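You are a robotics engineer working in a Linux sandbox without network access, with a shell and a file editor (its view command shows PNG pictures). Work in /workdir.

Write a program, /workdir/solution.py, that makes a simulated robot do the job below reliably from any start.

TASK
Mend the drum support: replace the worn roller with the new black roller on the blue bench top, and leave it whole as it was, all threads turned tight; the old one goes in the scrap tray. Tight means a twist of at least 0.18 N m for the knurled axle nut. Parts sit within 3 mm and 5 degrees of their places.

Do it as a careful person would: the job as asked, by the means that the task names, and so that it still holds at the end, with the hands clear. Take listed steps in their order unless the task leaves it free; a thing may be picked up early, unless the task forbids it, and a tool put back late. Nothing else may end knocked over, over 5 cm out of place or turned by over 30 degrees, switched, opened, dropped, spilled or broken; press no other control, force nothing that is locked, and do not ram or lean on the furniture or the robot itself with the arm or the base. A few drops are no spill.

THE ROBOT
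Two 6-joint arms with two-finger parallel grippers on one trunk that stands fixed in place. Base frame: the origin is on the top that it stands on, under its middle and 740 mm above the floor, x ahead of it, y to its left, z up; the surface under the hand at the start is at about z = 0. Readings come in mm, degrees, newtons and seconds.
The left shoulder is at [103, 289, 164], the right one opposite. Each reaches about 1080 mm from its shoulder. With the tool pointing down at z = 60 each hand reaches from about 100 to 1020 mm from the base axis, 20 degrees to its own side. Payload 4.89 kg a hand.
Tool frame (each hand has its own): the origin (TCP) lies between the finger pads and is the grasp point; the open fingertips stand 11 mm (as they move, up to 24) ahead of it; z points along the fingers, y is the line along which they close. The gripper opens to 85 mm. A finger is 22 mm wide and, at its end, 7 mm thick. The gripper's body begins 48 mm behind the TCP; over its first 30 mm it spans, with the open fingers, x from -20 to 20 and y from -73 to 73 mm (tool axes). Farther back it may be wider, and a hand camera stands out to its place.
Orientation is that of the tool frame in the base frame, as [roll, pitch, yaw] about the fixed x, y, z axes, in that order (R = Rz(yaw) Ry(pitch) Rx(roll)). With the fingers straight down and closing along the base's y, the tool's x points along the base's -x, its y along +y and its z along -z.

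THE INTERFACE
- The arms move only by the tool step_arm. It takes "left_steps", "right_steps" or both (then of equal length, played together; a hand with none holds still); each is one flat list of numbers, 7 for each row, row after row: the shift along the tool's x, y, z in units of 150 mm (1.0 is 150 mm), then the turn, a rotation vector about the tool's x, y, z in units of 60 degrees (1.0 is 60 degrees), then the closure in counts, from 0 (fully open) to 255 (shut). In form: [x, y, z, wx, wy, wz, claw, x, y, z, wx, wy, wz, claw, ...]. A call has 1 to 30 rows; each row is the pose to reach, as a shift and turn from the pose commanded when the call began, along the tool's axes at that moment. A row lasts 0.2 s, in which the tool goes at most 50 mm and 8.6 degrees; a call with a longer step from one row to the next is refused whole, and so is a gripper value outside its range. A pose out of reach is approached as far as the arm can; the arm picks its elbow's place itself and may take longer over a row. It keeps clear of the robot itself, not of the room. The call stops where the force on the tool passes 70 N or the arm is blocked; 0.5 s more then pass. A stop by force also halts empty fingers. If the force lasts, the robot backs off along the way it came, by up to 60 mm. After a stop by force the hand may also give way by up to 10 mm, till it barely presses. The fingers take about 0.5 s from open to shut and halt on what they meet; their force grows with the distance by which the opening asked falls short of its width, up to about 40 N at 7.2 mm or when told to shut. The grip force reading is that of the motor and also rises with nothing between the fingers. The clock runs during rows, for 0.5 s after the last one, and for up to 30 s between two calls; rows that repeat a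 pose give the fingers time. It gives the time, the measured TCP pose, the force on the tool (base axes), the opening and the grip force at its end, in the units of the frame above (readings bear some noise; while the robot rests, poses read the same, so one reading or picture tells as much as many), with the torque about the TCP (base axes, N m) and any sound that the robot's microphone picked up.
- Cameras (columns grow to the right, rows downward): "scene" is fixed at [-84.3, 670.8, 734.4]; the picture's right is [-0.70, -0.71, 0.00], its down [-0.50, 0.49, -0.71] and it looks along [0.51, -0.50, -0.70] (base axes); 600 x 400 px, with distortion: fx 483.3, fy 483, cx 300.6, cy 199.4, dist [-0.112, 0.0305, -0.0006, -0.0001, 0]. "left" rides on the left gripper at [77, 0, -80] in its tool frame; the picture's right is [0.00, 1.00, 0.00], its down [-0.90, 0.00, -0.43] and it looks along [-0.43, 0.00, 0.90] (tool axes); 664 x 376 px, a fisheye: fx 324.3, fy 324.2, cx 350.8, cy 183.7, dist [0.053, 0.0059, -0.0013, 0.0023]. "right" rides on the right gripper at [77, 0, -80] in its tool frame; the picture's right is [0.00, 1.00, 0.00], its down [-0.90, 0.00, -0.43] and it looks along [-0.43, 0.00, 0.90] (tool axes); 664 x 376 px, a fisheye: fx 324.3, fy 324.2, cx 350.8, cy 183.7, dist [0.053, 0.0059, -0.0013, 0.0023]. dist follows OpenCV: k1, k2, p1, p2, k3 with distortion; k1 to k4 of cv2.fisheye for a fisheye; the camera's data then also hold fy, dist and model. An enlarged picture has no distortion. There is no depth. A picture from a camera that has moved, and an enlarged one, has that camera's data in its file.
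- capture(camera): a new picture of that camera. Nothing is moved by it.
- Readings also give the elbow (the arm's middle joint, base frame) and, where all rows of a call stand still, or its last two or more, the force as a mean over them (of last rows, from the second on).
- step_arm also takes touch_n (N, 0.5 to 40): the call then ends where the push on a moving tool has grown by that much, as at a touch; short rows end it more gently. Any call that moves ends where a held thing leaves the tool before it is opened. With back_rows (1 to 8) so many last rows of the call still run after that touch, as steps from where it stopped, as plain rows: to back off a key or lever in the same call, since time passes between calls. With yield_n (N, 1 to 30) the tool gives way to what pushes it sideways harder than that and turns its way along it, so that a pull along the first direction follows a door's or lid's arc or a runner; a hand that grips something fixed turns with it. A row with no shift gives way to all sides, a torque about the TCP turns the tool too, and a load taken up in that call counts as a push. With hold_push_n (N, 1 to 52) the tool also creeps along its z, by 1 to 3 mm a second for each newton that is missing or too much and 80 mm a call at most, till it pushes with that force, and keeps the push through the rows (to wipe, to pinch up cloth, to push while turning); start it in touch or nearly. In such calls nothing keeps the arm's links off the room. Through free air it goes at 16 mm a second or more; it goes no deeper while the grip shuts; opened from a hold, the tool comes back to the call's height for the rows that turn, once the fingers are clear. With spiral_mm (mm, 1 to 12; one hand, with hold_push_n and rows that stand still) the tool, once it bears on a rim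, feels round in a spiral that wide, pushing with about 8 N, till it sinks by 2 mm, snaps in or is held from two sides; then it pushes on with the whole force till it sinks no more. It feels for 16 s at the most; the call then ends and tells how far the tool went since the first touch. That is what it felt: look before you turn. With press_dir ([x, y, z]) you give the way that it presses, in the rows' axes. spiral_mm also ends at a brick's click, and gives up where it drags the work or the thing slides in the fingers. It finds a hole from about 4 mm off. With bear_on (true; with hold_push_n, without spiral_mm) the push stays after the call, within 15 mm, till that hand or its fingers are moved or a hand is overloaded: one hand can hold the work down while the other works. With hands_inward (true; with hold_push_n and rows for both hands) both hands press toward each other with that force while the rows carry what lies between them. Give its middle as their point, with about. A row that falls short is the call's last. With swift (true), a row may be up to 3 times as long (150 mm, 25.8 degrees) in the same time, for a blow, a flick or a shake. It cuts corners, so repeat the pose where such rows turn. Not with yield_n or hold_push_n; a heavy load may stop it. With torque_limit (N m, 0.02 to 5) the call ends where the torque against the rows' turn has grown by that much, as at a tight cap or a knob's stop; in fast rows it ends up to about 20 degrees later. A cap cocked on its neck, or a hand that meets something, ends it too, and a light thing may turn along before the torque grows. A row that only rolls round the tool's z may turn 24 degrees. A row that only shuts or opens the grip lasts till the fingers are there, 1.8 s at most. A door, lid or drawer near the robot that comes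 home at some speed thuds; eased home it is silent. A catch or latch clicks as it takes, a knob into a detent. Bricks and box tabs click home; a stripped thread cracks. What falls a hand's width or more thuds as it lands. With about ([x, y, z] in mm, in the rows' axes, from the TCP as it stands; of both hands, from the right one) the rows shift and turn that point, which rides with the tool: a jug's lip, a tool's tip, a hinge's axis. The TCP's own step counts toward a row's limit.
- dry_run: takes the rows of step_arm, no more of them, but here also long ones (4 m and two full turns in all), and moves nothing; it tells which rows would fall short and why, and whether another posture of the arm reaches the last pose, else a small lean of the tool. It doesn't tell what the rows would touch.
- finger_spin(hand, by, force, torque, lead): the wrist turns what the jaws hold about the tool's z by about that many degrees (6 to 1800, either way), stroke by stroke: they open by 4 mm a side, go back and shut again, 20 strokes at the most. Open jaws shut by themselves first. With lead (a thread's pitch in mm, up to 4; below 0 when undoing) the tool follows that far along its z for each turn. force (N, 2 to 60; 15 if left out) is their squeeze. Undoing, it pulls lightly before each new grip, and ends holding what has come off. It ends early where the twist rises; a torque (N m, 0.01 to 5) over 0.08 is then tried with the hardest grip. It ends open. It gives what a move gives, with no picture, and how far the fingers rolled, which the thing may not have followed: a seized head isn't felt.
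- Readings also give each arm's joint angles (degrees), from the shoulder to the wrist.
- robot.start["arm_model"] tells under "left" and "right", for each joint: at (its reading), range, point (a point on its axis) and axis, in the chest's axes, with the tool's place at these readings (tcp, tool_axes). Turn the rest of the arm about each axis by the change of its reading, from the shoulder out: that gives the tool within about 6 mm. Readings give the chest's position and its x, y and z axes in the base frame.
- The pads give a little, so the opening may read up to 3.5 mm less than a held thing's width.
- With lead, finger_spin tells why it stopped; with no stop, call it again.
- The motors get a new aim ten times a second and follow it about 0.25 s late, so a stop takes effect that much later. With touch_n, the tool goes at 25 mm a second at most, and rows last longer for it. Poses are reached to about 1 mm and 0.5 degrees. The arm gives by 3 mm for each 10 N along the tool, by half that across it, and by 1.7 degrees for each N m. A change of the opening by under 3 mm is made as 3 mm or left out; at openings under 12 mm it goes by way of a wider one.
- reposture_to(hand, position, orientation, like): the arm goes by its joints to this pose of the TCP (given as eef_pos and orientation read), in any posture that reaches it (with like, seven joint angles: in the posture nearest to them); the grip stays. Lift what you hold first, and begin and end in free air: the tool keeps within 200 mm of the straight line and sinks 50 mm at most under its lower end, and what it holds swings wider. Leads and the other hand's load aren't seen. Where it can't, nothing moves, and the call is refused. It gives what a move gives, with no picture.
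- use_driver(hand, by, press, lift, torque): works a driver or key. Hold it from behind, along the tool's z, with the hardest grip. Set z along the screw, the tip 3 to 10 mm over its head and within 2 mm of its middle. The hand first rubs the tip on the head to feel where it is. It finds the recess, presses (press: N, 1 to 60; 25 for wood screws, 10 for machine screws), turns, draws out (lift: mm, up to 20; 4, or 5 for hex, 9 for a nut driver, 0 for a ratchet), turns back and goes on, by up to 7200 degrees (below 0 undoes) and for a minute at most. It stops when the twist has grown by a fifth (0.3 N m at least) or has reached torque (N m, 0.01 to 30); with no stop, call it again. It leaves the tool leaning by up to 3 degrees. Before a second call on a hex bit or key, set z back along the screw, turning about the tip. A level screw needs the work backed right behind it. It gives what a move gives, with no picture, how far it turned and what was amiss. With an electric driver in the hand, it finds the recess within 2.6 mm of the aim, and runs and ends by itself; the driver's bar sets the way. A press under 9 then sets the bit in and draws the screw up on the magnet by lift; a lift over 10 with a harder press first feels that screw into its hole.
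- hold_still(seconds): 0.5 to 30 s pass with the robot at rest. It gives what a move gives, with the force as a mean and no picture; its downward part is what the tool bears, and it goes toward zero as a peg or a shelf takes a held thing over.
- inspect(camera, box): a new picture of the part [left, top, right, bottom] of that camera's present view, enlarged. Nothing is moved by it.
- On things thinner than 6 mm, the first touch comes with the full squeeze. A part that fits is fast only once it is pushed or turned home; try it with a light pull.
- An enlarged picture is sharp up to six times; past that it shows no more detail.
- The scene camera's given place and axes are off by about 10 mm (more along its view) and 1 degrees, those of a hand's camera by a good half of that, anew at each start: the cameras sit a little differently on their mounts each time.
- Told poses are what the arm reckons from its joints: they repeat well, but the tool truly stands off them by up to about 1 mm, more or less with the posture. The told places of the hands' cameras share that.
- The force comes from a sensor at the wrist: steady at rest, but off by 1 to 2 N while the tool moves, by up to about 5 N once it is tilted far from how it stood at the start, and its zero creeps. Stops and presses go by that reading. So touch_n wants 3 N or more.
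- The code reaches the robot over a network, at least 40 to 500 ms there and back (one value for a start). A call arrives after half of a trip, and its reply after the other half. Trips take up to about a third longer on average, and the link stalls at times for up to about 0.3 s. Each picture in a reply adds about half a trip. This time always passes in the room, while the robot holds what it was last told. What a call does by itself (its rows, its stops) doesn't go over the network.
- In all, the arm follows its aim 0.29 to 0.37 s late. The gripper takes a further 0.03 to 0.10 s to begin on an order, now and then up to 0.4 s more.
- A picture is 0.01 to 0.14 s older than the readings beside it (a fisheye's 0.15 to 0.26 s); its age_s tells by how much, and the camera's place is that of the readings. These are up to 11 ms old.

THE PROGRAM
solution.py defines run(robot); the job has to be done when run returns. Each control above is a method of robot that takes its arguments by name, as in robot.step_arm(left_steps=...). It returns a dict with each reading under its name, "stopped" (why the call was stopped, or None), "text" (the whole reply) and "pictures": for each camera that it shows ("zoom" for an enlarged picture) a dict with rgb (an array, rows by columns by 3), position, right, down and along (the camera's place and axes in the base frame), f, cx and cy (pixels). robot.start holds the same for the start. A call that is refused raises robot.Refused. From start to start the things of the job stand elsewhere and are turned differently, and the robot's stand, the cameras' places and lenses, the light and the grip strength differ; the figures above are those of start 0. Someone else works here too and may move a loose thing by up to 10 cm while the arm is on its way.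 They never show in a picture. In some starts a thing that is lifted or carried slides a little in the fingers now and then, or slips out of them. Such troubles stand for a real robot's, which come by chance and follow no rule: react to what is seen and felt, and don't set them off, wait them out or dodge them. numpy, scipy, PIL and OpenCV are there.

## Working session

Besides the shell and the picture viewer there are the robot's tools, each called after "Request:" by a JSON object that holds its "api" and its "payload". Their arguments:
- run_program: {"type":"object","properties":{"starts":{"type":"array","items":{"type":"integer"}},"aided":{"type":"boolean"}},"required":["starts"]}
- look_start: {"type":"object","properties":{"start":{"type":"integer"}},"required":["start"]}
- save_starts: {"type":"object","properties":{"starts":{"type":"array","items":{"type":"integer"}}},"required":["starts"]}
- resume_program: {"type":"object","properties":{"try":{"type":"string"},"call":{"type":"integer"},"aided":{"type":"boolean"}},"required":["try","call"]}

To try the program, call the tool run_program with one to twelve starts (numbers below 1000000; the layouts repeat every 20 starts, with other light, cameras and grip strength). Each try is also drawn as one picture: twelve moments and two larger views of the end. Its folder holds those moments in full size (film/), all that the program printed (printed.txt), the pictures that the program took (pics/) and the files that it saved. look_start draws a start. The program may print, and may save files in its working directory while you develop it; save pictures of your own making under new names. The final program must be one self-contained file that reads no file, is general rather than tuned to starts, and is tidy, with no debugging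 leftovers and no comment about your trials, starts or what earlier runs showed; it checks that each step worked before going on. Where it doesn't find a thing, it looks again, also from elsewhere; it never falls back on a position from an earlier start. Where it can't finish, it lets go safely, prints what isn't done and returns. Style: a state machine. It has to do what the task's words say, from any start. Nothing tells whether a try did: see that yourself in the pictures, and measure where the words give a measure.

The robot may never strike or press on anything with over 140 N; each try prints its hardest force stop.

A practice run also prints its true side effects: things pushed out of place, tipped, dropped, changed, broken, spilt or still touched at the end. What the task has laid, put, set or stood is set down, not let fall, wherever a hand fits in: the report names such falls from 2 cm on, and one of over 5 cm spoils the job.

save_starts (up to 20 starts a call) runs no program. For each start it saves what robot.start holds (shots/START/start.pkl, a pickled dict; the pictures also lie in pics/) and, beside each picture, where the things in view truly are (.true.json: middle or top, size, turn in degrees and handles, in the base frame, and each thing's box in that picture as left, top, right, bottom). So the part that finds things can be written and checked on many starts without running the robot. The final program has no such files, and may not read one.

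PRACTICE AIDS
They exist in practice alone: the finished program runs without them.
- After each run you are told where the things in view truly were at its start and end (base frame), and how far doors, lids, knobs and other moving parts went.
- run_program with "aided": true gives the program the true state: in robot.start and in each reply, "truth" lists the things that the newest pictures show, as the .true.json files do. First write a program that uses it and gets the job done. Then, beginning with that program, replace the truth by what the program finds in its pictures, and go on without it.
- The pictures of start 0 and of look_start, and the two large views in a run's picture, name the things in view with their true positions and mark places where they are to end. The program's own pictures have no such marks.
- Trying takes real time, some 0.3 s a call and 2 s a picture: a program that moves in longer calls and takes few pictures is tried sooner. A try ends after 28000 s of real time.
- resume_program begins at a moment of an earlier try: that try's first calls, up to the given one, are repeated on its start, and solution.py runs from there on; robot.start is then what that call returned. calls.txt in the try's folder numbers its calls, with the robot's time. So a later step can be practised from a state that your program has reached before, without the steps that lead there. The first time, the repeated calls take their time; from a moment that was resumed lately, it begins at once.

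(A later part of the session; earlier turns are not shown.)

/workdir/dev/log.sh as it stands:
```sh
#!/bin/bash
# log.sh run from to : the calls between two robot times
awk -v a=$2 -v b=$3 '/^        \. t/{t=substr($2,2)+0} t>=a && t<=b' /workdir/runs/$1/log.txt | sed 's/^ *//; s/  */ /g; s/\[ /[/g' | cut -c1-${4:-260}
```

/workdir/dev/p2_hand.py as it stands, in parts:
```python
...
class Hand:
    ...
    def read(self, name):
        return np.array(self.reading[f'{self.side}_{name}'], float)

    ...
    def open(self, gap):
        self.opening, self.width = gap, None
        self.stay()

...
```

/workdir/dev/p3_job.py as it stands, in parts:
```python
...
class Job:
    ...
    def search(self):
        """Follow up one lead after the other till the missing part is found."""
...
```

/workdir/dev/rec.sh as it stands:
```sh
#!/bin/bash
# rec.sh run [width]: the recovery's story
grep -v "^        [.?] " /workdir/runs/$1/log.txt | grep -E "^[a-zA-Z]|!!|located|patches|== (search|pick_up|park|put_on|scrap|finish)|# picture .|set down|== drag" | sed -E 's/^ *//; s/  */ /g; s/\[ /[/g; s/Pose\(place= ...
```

Request:
{"api": "run_program", "payload": {"starts": [61,62,68,78,69,71], "aided": true}}

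```text
start 61: the program ran to its end; ended at 734 s after 580 calls; force stops 0; side effects: none; picture: runs/022_start61/film.png
truly, at the start (base frame, mm): black roller middle [228.0, 384.0, 13.0], turned -165.0 degrees; keeper ring middle [252.0, 150.0, 48.0], turned -90.0 degrees; black roller middle [252.0, -10.0, 29.0], turned -90.0 degrees; keeper ring middle [252.0, -10.0, 48.0], turned -90.0 degrees; knurled axle nut middle [252.0, 150.0, 60.0], turned -90.0 degrees; fluff cap middle [252.0, 150.0, 79.0], turned -90.0 degrees; knurled axle nut middle [252.0, -10.0, 60.0], turned -90.0 degrees; fluff cap middle [252.0, -10.0, 79.0], turned -90.0 degrees; worn roller middle [252.0, 150.0, 29.0], turned -90.0 degrees; drum scrap top [349.0, -212.0, 4.0], turned -62.0 degrees; leaflet middle [456.0, 131.0, 133.0], turned -75.0 degrees; scrap tray middle [349.0, -212.0, 14.0], turned -62.0 degrees
truly, at the end (base frame, mm): black roller middle [250.0, 150.0, 29.0], turned -166.0 degrees; keeper ring middle [250.0, 150.0, 48.0], turned -90.0 degrees; black roller middle [252.0, -10.0, 29.0], turned -90.0 degrees; keeper ring middle [252.0, -10.0, 48.0], turned -90.0 degrees; knurled axle nut middle [251.0, 150.0, 60.0], turned -19.0 degrees; fluff cap middle [251.0, 150.0, 79.0], turned 28.0 degrees; knurled axle nut middle [252.0, -10.0, 60.0], turned -90.0 degrees; fluff cap middle [252.0, -10.0, 79.0], turned -90.0 degrees; worn roller middle [346.0, -212.0, 17.0], turned -89.0 degrees; drum scrap top [349.0, -212.0, 4.0], turned -62.0 degrees; drum support bracket middle [253.0, 70.0, 40.0], turned -90.0 degrees; leaflet middle [456.0, 131.0, 133.0], turned -75.0 degrees; scrap tray middle [349.0, -212.0, 14.0], turned -62.0 degrees
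knurled nut: (drill) it was let fall.
knurled nut: the arm was held up on its way.
knurled nut: (drill) it was let fall.
fluff cap: (drill) it was let fall.
fluff cap: (drill) it was let fall.
The drum support is mended.

start 62: the program ran to its end; ended at 925 s after 1352 calls; force stops 0; side effects: none; picture: runs/022_start62/film.png
truly, at the start (base frame, mm): black roller middle [370.0, 249.0, 13.0], turned 89.0 degrees; keeper ring middle [352.0, 50.0, 48.0], turned -90.0 degrees; black roller middle [352.0, -110.0, 29.0], turned -90.0 degrees; keeper ring middle [352.0, -110.0, 48.0], turned -90.0 degrees; knurled axle nut middle [352.0, 50.0, 60.0], turned -90.0 degrees; fluff cap middle [352.0, 50.0, 79.0], turned -90.0 degrees; knurled axle nut middle [352.0, -110.0, 60.0], turned -90.0 degrees; fluff cap middle [352.0, -110.0, 79.0], turned -90.0 degrees; worn roller middle [352.0, 50.0, 29.0], turned -90.0 degrees; drum scrap top [226.0, -297.0, 4.0], turned -94.0 degrees; leaflet middle [596.0, -108.0, 133.0], turned -89.0 degrees; drum support bracket middle [354.0, -30.0, 40.0], turned -90.0 degrees
truly, at the end (base frame, mm): black roller middle [370.0, 249.0, 13.0], turned 89.0 degrees; keeper ring middle [352.0, 50.0, 48.0], turned -90.0 degrees; black roller middle [352.0, -110.0, 29.0], turned -90.0 degrees; keeper ring middle [352.0, -110.0, 48.0], turned -90.0 degrees; knurled axle nut middle [352.0, 50.0, 60.0], turned -90.0 degrees; fluff cap middle [63.0, 7.0, 9.0], turned -69.0 degrees; knurled axle nut middle [352.0, -110.0, 60.0], turned -90.0 degrees; fluff cap middle [352.0, -110.0, 79.0], turned -90.0 degrees; worn roller middle [352.0, 50.0, 29.0], turned -90.0 degrees; drum scrap top [226.0, -297.0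, 4.0], turned -94.0 degrees; drum support bracket middle [354.0, -30.0, 40.0], turned -90.0 degrees; scrap tray middle [226.0, -297.0, 14.0], turned -94.0 degrees
ff cap: the arm was held up on its way.
fluff cap: the arm was held up on its way.
fluff cap: the arm was held up on its way.
fluff cap: the arm was held up on its way.
fluff cap: the arm was held up on its way.
fluff cap: the arm was held up on its way.
fluff cap: the arm was held up on its way.
fluff cap: the arm was held up on its way.
fluff cap: the arm was held up on its way.
Gave up: no headway in the step "recover". Not done: the new roller is not fitted, the keeper ring is not fitted, the knurled nut is not fitted, the fluff cap is not fitted, the worn roller is not in the scrap tray.

start 68: the program ran to its end; ended at 887 s after 528 calls; force stops 0; side effects: none; picture: runs/022_start68/film.png
truly, at the start (base frame, mm): black roller middle [363.0, 242.0, 13.0], turned -100.0 degrees; keeper ring middle [352.0, 50.0, 48.0], turned -90.0 degrees; black roller middle [352.0, -110.0, 29.0], turned -90.0 degrees; keeper ring middle [352.0, -110.0, 48.0], turned -90.0 degrees; knurled axle nut middle [352.0, 50.0, 60.0], turned -90.0 degrees; fluff cap middle [352.0, 50.0, 79.0], turned -90.0 degrees; knurled axle nut middle [352.0, -110.0, 60.0], turned -90.0 degrees; fluff cap middle [352.0, -110.0, 79.0], turned -90.0 degrees; worn roller middle [352.0, 50.0, 29.0], turned -90.0 degrees; drum scrap top [316.0, -272.0, 4.0], turned -78.0 degrees; leaflet middle [615.0, -5.0, 133.0], turned -90.0 degrees
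truly, at the end (base frame, mm): black roller middle [350.0, 50.0, 29.0], turned -100.0 degrees; keeper ring middle [350.0, 50.0, 48.0], turned -71.0 degrees; black roller middle [352.0, -110.0, 29.0], turned -89.0 degrees; keeper ring middle [352.0, -110.0, 48.0], turned -89.0 degrees; knurled axle nut middle [350.0, 50.0, 60.0], turned -78.0 degrees; fluff cap middle [350.0, 50.0, 79.0], turned 45.0 degrees; knurled axle nut middle [352.0, -110.0, 60.0], turned -89.0 degrees; fluff cap middle [352.0, -110.0, 79.0], turned -89.0 degrees; worn roller middle [314.0, -269.0, 17.0], turned -90.0 degrees; drum scrap top [316.0, -273.0, 4.0], turned -78.0 degrees; drum support bracket middle [353.0, -30.0, 40.0], turned -89.0 degrees; leaflet middle [615.0, -5.0, 133.0], turned -90.0 degrees; scrap tray middle [316.0, -273.0, 14.0], turned -78.0 degrees
fluff cap: (drill) it was let fall.
fluff cap: it does not show on the axle.
knurled nut: (drill) it was let fall.
knurled nut: it does not show on the axle.
keeper ring: (drill) it was let fall.
fluff cap: (drill) it was let fall.
The drum support is mended.

start 78: the program ran to its end; ended at 793 s after 518 calls; force stops 0; side effects: none; picture: runs/022_start78/film.png
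truly, at the start (base frame, mm): black roller middle [246.0, 104.0, 13.0], turned 105.0 degrees; keeper ring middle [352.0, 100.0, 48.0], turned -90.0 degrees; black roller middle [352.0, -60.0, 29.0], turned -90.0 degrees; keeper ring middle [352.0, -60.0, 48.0], turned -90.0 degrees; knurled axle nut middle [352.0, 100.0, 60.0], turned -90.0 degrees; fluff cap middle [352.0, 100.0, 79.0], turned -90.0 degrees; knurled axle nut middle [352.0, -60.0, 60.0], turned -90.0 degrees; fluff cap middle [352.0, -60.0, 79.0], turned -90.0 degrees; worn roller middle [352.0, 100.0, 29.0], turned -90.0 degrees; drum scrap top [248.0, -243.0, 4.0], turned -95.0 degrees; leaflet middle [541.0, 57.0, 133.0], turned -87.0 degrees; drum support bracket middle [354.0, 20.0, 40.0], turned -90.0 degrees
truly, at the end (base frame, mm): black roller middle [350.0, 101.0, 29.0], turned 105.0 degrees; keeper ring middle [351.0, 100.0, 48.0], turned -74.0 degrees; black roller middle [352.0, -59.0, 29.0], turned -90.0 degrees; keeper ring middle [352.0, -59.0, 48.0], turned -90.0 degrees; knurled axle nut middle [351.0, 101.0, 60.0], turned -96.0 degrees; fluff cap middle [351.0, 101.0, 79.0], turned -103.0 degrees; knurled axle nut middle [352.0, -59.0, 60.0], turned -90.0 degrees; fluff cap middle [352.0, -59.0, 79.0], turned -90.0 degrees; worn roller middle [246.0, -241.0, 17.0], turned -146.0 degrees; drum scrap top [248.0, -243.0, 4.0], turned -95.0 degrees; leaflet middle [541.0, 57.0, 133.0], turned -87.0 degrees; drum support bracket middle [353.0, 21.0, 40.0], turned -90.0 degrees; scrap tray middle [248.0, -243.0, 14.0], turned -95.0 degrees
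fluff cap: (drill) it was let fall.
fluff cap: it does not show on the axle.
worn roller: it slipped out of the fingers.
worn roller: (drill) it was let fall.
worn roller: it does not show on the axle.
keeper ring: (drill) it was let fall.
keeper ring: it slipped out of the fingers.
keeper ring: it slipped out of the fingers.
keeper ring: (drill) it was let fall.
keeper ring: it slipped out of the fingers.
The drum support is mended.

start 69: the program ran to its end; ended at 284 s after 205 calls; force stops 0; side effects: none; picture: runs/022_start69/film.png
truly, at the start (base frame, mm): black roller middle [260.0, 253.0, 13.0], turned 59.0 degrees; keeper ring middle [252.0, 100.0, 48.0], turned -90.0 degrees; black roller middle [252.0, -60.0, 29.0], turned -90.0 degrees; keeper ring middle [252.0, -60.0, 48.0], turned -90.0 degrees; knurled axle nut middle [252.0, 100.0, 60.0], turned -90.0 degrees; fluff cap middle [252.0, 100.0, 79.0], turned -90.0 degrees; knurled axle nut middle [252.0, -60.0, 60.0], turned -90.0 degrees; fluff cap middle [252.0, -60.0, 79.0], turned -90.0 degrees; worn roller middle [252.0, 100.0, 29.0], turned -90.0 degrees; drum scrap top [321.0, -291.0, 4.0], turned -125.0 degrees; leaflet middle [439.0, 89.0, 133.0], turned -92.0 degrees; scrap tray middle [321.0, -291.0, 14.0], turned -125.0 degrees; drum support bracket middle [254.0, 20.0, 40.0], turned -90.0 degrees
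truly, at the end (base frame, mm): black roller middle [260.0, 253.0, 13.0], turned 59.0 degrees; keeper ring middle [252.0, 100.0, 48.0], turned -90.0 degrees; black roller middle [252.0, -60.0, 29.0], turned -90.0 degrees; keeper ring middle [252.0, -60.0, 48.0], turned -90.0 degrees; knurled axle nut middle [252.0, 100.0, 60.0], turned -90.0 degrees; fluff cap middle [-24.0, 53.0, 9.0], turned -88.0 degrees; knurled axle nut middle [252.0, -60.0, 60.0], turned -90.0 degrees; fluff cap middle [252.0, -60.0, 79.0], turned -90.0 degrees; worn roller middle [252.0, 100.0, 29.0], turned -90.0 degrees; drum scrap top [321.0, -291.0, 4.0], turned -125.0 degrees; drum support bracket middle [254.0, 20.0, 40.0], turned -90.0 degrees; scrap tray middle [321.0, -291.0, 14.0], turned -125.0 degrees; leaflet middle [439.0, 89.0, 133.0], turned -92.0 degrees
fluff cap: (drill) it was let fall.
fluff cap: (drill) it was let fall.
Gave up: could not find the fluff cap. Not done: the new roller is not fitted, the keeper ring is not fitted, the knurled nut is not fitted, the fluff cap is not fitted, the worn roller is not in the scrap tray.

start 71: the program ran to its end; ended at 795 s after 570 calls; force stops 0; side effects: none; picture: runs/022_start71/film.png
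truly, at the start (base frame, mm): black roller middle [177.0, 206.0, 13.0], turned 68.0 degrees; keeper ring middle [352.0, 150.0, 48.0], turned -90.0 degrees; black roller middle [352.0, -10.0, 29.0], turned -90.0 degrees; keeper ring middle [352.0, -10.0, 48.0], turned -90.0 degrees; knurled axle nut middle [352.0, 150.0, 60.0], turned -90.0 degrees; fluff cap middle [352.0, 150.0, 79.0], turned -90.0 degrees; knurled axle nut middle [352.0, -10.0, 60.0], turned -90.0 degrees; fluff cap middle [352.0, -10.0, 79.0], turned -90.0 degrees; worn roller middle [352.0, 150.0, 29.0], turned -90.0 degrees; drum scrap top [386.0, -199.0, 4.0], turned -81.0 degrees; scrap tray middle [386.0, -199.0, 14.0], turned -81.0 degrees; leaflet middle [554.0, 183.0, 133.0], turned -104.0 degrees; drum support bracket middle [354.0, 70.0, 40.0], turned -90.0 degrees
truly, at the end (base frame, mm): black roller middle [350.0, 150.0, 29.0], turned 69.0 degrees; keeper ring middle [350.0, 150.0, 48.0], turned -90.0 degrees; black roller middle [352.0, -10.0, 29.0], turned -90.0 degrees; keeper ring middle [352.0, -10.0, 48.0], turned -89.0 degrees; knurled axle nut middle [350.0, 150.0, 60.0], turned 160.0 degrees; fluff cap middle [350.0, 150.0, 79.0], turned 45.0 degrees; knurled axle nut middle [352.0, -10.0, 60.0], turned -89.0 degrees; fluff cap middle [352.0, -10.0, 79.0], turned -89.0 degrees; worn roller middle [384.0, -198.0, 17.0], turned 157.0 degrees; drum scrap top [386.0, -199.0, 4.0], turned -81.0 degrees; drum support bracket middle [353.0, 70.0, 40.0], turned -89.0 degrees; leaflet middle [554.0, 183.0, 133.0], turned -104.0 degrees; scrap tray middle [386.0, -199.0, 14.0], turned -81.0 degrees
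fluff cap: (drill) it was let fall.
fluff cap: it does not show on the axle.
fluff cap: (drill) it was let fall.
knurled nut: (drill) it was let fall.
worn roller: (drill) it was let fall.
worn roller: it does not show on the axle.
knurled nut: the fingers did not find it.
The drum support is mended.
```

```bash
cd /workdir/dev; for r in 61 62; do grep -B1 "held up" ../runs/022_start$r/log.txt | grep "\. t" | sed 's/  */ /g; s/; the commanded pose is now the measured one//; s/F\[.*\] g/g/' | cut -c1-220; done; ./rec.sh 022_start62 120 | head -24; ./rec.sh 022_start69 120 | tail -n +2| head -24; ./rec.sh 022_start71 120 | grep -B8 -A4 "did not find"
```

```text
 . t333.5 n9 p[-15.1 80.5 329.6] o[179.8 0. 135.1] g85.1 j35 left hand out of reach, approached as far as the arm can: row 7 (row 7: the arm would meet the robot's body; short by 7.0 mm and 0.0 degrees)
 . t575.5 n7 p[78.4 7.5 37. ] o[ 179.8 -45.1 -179.3] g17.7 j39 left hand out of reach, approached as far as the arm can: row 1 (row 1: the arm would meet the robot's body; short by 8.0 mm and 0.0 degrees)
 . t576.7 n4 {'touch_n': 10} p[78.4 7.5 37. ] o[ 179.8 -45.2 -179.3] g17.7 j39 left hand out of reach, approached as far as the arm can: row 1 (row 1: the arm would meet the robot's body; short by 34.0 mm and 0.0 degrees
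 . t577.9 n4 {'touch_n': 10} p[78.4 7.5 37. ] o[ 179.8 -45.2 -179.3] g17.7 j39 left hand out of reach, approached as far as the arm can: row 1 (row 1: the arm would meet the robot's body; short by 34.0 mm and 0.0 degrees
 . t579.1 n4 {'touch_n': 10} p[78.4 7.5 37. ] o[ 179.8 -45.2 -179.3] g17.7 j39 left hand out of reach, approached as far as the arm can: row 1 (row 1: the arm would meet the robot's body; short by 34.0 mm and 0.0 degrees
 . t580.4 n4 {'touch_n': 10} p[78.4 7.5 37. ] o[ 179.8 -45.2 -179.3] g17.7 j39 left hand out of reach, approached as far as the arm can: row 1 (row 1: the arm would meet the robot's body; short by 34.0 mm and 0.0 degrees
 . t581.6 n4 {'touch_n': 10} p[78.4 7.5 37. ] o[ 179.8 -45.2 -179.3] g17.7 j39 left hand out of reach, approached as far as the arm can: row 1 (row 1: the arm would meet the robot's body; short by 34.0 mm and 0.0 degrees
 . t582.8 n4 {'touch_n': 10} p[78.4 7.5 37. ] o[ 179.8 -45.2 -179.3] g17.7 j39 left hand out of reach, approached as far as the arm can: row 1 (row 1: the arm would meet the robot's body; short by 34.0 mm and 0.0 degrees
 . t584.0 n4 {'touch_n': 10} p[78.4 7.5 37. ] o[ 179.8 -45.2 -179.3] g17.7 j39 left hand out of reach, approached as far as the arm can: row 1 (row 1: the arm would meet the robot's body; short by 34.0 mm and 0.0 degrees
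 . t585.2 n4 {'touch_n': 10} p[78.4 7.5 37. ] o[ 179.8 -45.2 -179.3] g17.7 j39 left hand out of reach, approached as far as the arm can: row 1 (row 1: the arm would meet the robot's body; short by 34.0 mm and 0.0 degrees
 . t586.4 n4 {'touch_n': 10} p[78.4 7.5 37. ] o[ 179.8 -45.2 -179.3] g17.7 j39 left hand out of reach, approached as far as the arm can: row 1 (row 1: the arm would meet the robot's body; short by 34.0 mm and 0.0 degrees
# black roller [370, 249, 13] y89 t0; worn roller [352, 50, 29] y-90 t0; 
!! drill drop 18 [369 32.7 145. ] -0 25
fluff cap: (drill) it was let fall.
# fluff cap [377, -74, 17] y-10 t90
fluff cap: it does not show on the axle.
== search fluff cap 73.3
located [328.8, 54.7, 49.5]), yaw=-1.5, tilt=84.9) 0.3
patches 376,-77 376,-77 377,-77 377,-77 375,-78 375,-78 376,-78 376,-78
located [376.4, -73.2, 16.6]), yaw=80.3, tilt=87.4) 0.7
== pick_up fluff cap 112.2
== drag fluff cap 112.2
== search fluff cap 128.4
# fluff cap [376, -75, 17] y-15 t90
patches 376,-76 376,-76 376,-76 376,-76 376,-76 376,-76 375,-76 376,-76
located [376.1, -74.6, 16.9]), yaw=75.5, tilt=89.8) 0.7
== pick_up fluff cap 146.5
== drag fluff cap 146.5
== search fluff cap 162.8
# fluff cap [371, -74, 17] y-19 t90
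patches 370,-75 370,-74 370,-74 370,-74 370,-75 370,-75 370,-75 370,-75
located [370.8 , -74.3, 15.9]), yaw=70.8, tilt=95.3) 0.8
== pick_up fluff cap 180.7
== drag fluff cap 180.7
== search fluff cap 196.4
== park fluff cap 45.5
!! drill drop 18.1 [226.1 98.3 145. ] -0 40
fluff cap: (drill) it was let fall.
# fluff cap [184, 93, 10] y-75 t132
== search fluff cap 61.7
located [256.8, 132.5 , 16.2]), yaw=79.5, tilt=119.8) 0.3
patches 183,92 183,92 183,91 183,92 182,92 182,92 182,92 182,92
located [183.7, 92.3, 9.8]), yaw=11.1, tilt=133.4) 0.9
== pick_up fluff cap 100.3
!! drill drop 18.1 [186 109.9 145. ] 11.1 55
fluff cap: (drill) it was let fall.
# fluff cap [-24, 53, 9] y-88 t0
== search fluff cap 131.6
patches -26,56 -26,56 -26,56 -26,55 -27,56 -27,56 -27,56 -27,56
patches
located None 0
located [229.8, 102.7, 49.4]), yaw=2.2, tilt=86) 0.3
patches
located [279.3, 149.8, 21.8 ]), yaw=-0.9, tilt=59.4) 0.4
located [273.5, 67.4, 16.7]), yaw=100.3, tilt=101.4) 0.2
located [279.9, -25.6, 19.6]), yaw=179.3, tilt=118.7) 0.2
located [279.8 , -91.6 , 20.9]), yaw=-0.3, tilt=59.5) 0.5
Gave up: could not find the fluff cap. Not done: the new roller is not fitted, the keeper ring is not fitted, the knurle
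# black roller [172, 151, 13] y68 t0
== put_on new roller 572.4
# black roller [352, 150, 127] y69 t0
# black roller [351, 150, 29] y69 t0
== pick_up keeper ring 591.7
== put_on keeper ring 604.8
# keeper ring [352, 151, 119] y-90 t0
== pick_up knurled nut 620.7
knurled nut: the fingers did not find it.
# knurled axle nut [419, 329, 8] y178 t0
== search knurled nut 643.4
patches 420,329 420,329
located [418.9, 329.6, 7.6]), yaw=32.6, tilt=0.5) 0.9
```

```bash
cd /workdir/dev; ./rec.sh 022_start62 120 | tail -n +25 | grep -v "^patches\|== search\|== pick_up" | uniq | head -40; awk '/== drag fluff cap 112/{f=1} f{print; if(++n>8)exit}' ../runs/022_start62/log.txt | sed 's/  */ /g' | cut -c1-200; ./log.sh 022_start62 555 575.6 200 | grep -v "^?" | tail -8
```

```text
# fluff cap [361, -70, 17] y155 t90
located [360.5, -70.7, 16.4]), yaw=63.3, tilt=95.5) 0.8
== drag fluff cap 214.3
# fluff cap [359, -61, 18] y132 t132
located [359.2, -60.6, 17.9 ]), yaw=60.8, tilt=132.6) 0.9
== drag fluff cap 248.5
# fluff cap [356, -58, 18] y132 t132
located [355.9, -57.4, 17.4]), yaw=35.8, tilt=133) 0.9
== drag fluff cap 282.1
# fluff cap [362, -52, 17] y147 t180
located [361.7, -51.5, 15.8]), yaw=-65.5, tilt=179.9) 1
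== park fluff cap 337.3
!! drill drop 17.7 [375.6 -36.7 145. ] -42.7 55
fluff cap: (drill) it was let fall.
# fluff cap [362, -24, 17] y100 t180
located [362.2 , -23.7, 16.2]), yaw=136.5, tilt=179.9) 1
== park fluff cap 397.2
set down [-0. -0.1 0.6]
# fluff cap [252, 49, 9] y-14 t90
located [251.4 , 48.4, 8.6]), yaw=-104, tilt=89.7) 0.8
== park fluff cap 458.4
!! drill drop 17.7 [235.5 31.2 145. ] -7 55
fluff cap: (drill) it was let fall.
# fluff cap [125, 8, 9] y-79 t90
located [124.9, 8.3, 8.4 ]), yaw=-169, tilt=92.9) 0.8
!! drill drop 17.7 [107 9.8 145. ] -1 25
fluff cap: (drill) it was let fall.
# fluff cap [64, 6, 9] y-66 t180
located [62.7, 7.4, 9.9]), yaw=-92.7, tilt=179.1) 0.8
fluff cap: the arm was held up on its way.
Gave up: no headway in the step "recover". Not done: the new roller is not fitted, the keeper ring is not fitted, the kn
 == drag fluff cap 112.2
 . t118.6 n5 p[381.4 -68. 140.7] o[-179.9 0. -134.8] F[ 0.7 -0.8 0.2] T[ 0.1 0.09 -0.01] g0.0 j89 
 hover for [382.13 -67.61 50.05] 45 0
 . t123.6 n17 {'touch_n': 3} p[382.1 -67.5 49.6] o[-179.9 0. -134.8] F[-0.4 -0.7 1.4] T[ 0.12 -0.03 0.01] g0.0 j88 stopped in row 17 (left hand): TOUCH 
 . t126.4 n9 {'touch_n': 10} p[366.8 -51.8 49.3] o[-179.9 0. -134.8] F[ 1.1 -0.9 -0.1] T[0.14 0.15 0. ] g0.0 j88 
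 . t128.4 n5 p[366.6 -51.9 140.4] o[-179.9 0. -134.8] F[ 0. -0.2 -0.3] T[0.02 0. 0. ] g0.0 j88 
 == choose fluff cap 128.4
 == search fluff cap 128.4
 . t131.6 n9 p[436.4 -72.8 329.3] o[ 180. -11.7 -179.8] F[ 0.1 -0.3 -0.3] T[ 0.07 0.04 -0.03] g0.0 j37 
. t565.8 n11 p[78. 6.9 140.7] o[179.8 -45.2 -179.3] F[1.9 0. -1.3] T[0.09 0.32 -0.02] g32.3 j39 
hover for [78.26 7.45 26.53] 0 45
. t571.3 n4 {'touch_n': 5} p[77.9 8.2 34.1] o[179.8 -45.2 -179.3] F[2.6 0.7 -0.7] T[0.03 0.34 0.06] g32.3 j39 
. t572.9 n2 {'touch_n': 5} p[78.4 7.2 26.4] o[179.8 -45.2 -179.3] F[1.6 0.1 -0.5] T[0.09 0.23 0.01] g32.3 j39 
. t574.3 n1 p[78.4 7.2 26.4] o[179.8 -45.2 -179.3] F[1.7 0.3 -0.6] T[0.07 0.23 0.03] g17.7 j39 
. t575.5 n7 p[78.4 7.5 37. ] o[179.8 -45.1 -179.3] F[2.8 0.1 -1.4] T[0.07 0.42 -0.02] g17.7 j39 left hand out of reach, approached as far as the arm can: row 1 (row 1: the arm would meet the robot's b
fluff cap: the arm was held up on its way.
== recover fluff cap 575.5
```

```bash
cd /workdir/dev; cat > slips.py <<'EOF'
import re,glob,sys,numpy as np
N={'fluff cap':'fluff cap','knurled nut':'knurled axle nut','keeper ring':'keeper ring','worn roller':'worn roller','new roller':'black roller'}
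for f in sorted(sum([glob.glob(f'/workdir/runs/{a}*/log.txt') for a in sys.argv[1:]],[])):
    L=open(f).read().splitlines(); state=''
    for i,l in enumerate(L):
        if l.strip().startswith('=='): state=l.split()[1]
        if 'slipped out' in l and not l.startswith(' '):
            part=l.split(':')[0]; c=L[i-1]
            if '. t' not in c: continue
            p=[float(v) for v in re.search(r' p\[(.*?)\]',c)[1].split()]
            end=None
            for m in L[i:i+40]:
                for q in re.findall(N.get(part,'x')+r' \[(.*?)\] y-?\d+ t(\d+)',m):
                    e=[float(v) for v in q[0].split(',')]
                    if end is None: end=(e,q[1])
            print(f.split('/')[-2],state,part,np.round(p).astype(int),re.search(r' n(\d+)',c)[1],re.findall(r'row (\d+)',c)[:1],end and (np.round(np.array(end[0])-[p[0],p[1],0]).astype(int),'t'+end[1]))
EOF
python slips.py 012 015 016 017 019 020 021 022 | sed "s/array//; s/  */ /g"
```

```text
016_start41 pick_up knurled nut [150 71 135] 7 ['7'] (([18, -5, 8]), 't180')
016_start43 park knurled nut [300 134 135] 17 ['12'] (([ 0, 24, 8]), 't180')
016_start52 park new roller [341 390 132] 9 ['9'] (([-55, 78, 13]), 't180')
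019_start66 pick_up new roller [250 -32 140] 7 ['7'] (([ 0, -1, 13]), 't0')
019_start66 pick_up new roller [250 -33 140] 7 ['7'] (([-1, -1, 13]), 't0')
019_start66 pick_up new roller [258 -25 145] 5 ['5'] (([-20, -1, 13]), 't0')
020_start83 pick_up new roller [172 27 140] 7 ['7'] (([ 0, -1, 13]), 't0')
020_start83 park new roller [142 89 50] 22 ['5'] (([-1, 8, 13]), 't0')
020_start83 pick_up new roller [181 50 140] 7 ['7'] (([ 3, -14, 13]), 't0')
020_start83 pick_up new roller [141 91 129] 7 ['6'] (([ 7, -19, 13]), 't0')
020_start83 put_on keeper ring [301 51 140] 5 ['5'] (([ -46, -146, 9]), 't163')
020_start84 unscrew knurled nut [252 149 87] 15 ['10'] (([ 25, -15, 67]), 't0')
020_start88 park knurled nut [313 170 140] 18 ['18'] (([ 2, -1, 8]), 't0')
021_start74 park fluff cap [135 100 124] 4 ['1'] (([-109, 13, 9]), 't0')
021_start74 park new roller [378 188 140] 16 ['8'] (([-116, 307, 28]), 't90')
021_start74 pick_up keeper ring [270 221 138] 7 ['7'] (([ 1, 32, 5]), 't0')
022_start78 lift_off worn roller [351 101 87] 4 ['2'] (([ 1, 0, 29]), 't0')
022_start78 pick_up keeper ring [272 135 134] 7 ['6'] (([-12, -33, 5]), 't180')
022_start78 pick_up keeper ring [260 102 129] 7 ['6'] (([1, 0, 5]), 't180')
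022_start78 pick_up keeper ring [222 102 119] 7 ['6'] (([ 1, -2, 5]), 't180')
```

```bash
cd /workdir/dev; ls; wc -l head.py p1_vision.py p2_hand.py p3_job.py build.py; cat build.py; cat head.py
```

```text
base.py
build.py
data.py
dbg.py
drill.py
e1.py
e10.py
e11.py
e2.py
e3.py
e4.py
e5.py
e6.py
e7.py
e8.py
e9.py
head.py
log.sh
mock.py
mont.py
off.py
old
p1_vision.py
p2_hand.py
p3_job.py
rec.sh
slips.py
t1.py
t2.py
t3.py
t_cal.py
t_col.py
t_false.py
t_geo.py
t_lead.py
t_leaf.py
t_loc.py
t_patch.py
t_plan.py
t_room.py
t_scan.py
t_wall.py
t_wall2.py
x1.py
x2.py
   15 head.py
  418 p1_vision.py
  200 p2_hand.py
  707 p3_job.py
   10 build.py
 1350 total
import sys, re
parts = [open(f'/workdir/dev/{f}.py').read() for f in ('head', 'p1_vision', 'p2_hand', 'p3_job')]
src = parts[0] + '\n' + ''.join(parts[1:])
if 'final' in sys.argv:
    src = ''.join(l for l in src.splitlines(True) if '#dbg' not in l)
else:
    src += open('/workdir/dev/dbg.py').read()
    for extra in sys.argv[1:]: src += '\n\n' + open(f'/workdir/dev/{extra}').read()
compile(src, 'solution.py', 'exec')
open('/workdir/solution.py', 'w').write(src); print(len(src.splitlines()), 'lines')
"""Mend the drum support: swap its worn roller for the new one.

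The left hand does the work and finds everything with its own camera; the right one waits out of the way.
Job is a state machine: each state is a method that returns the next state. Lengths are mm, angles degrees.
"""
import contextlib
import itertools
import math
from collections import Counter, namedtuple
from functools import cached_property

import cv2
import numpy as np
from scipy.spatial.transform import Rotation
```

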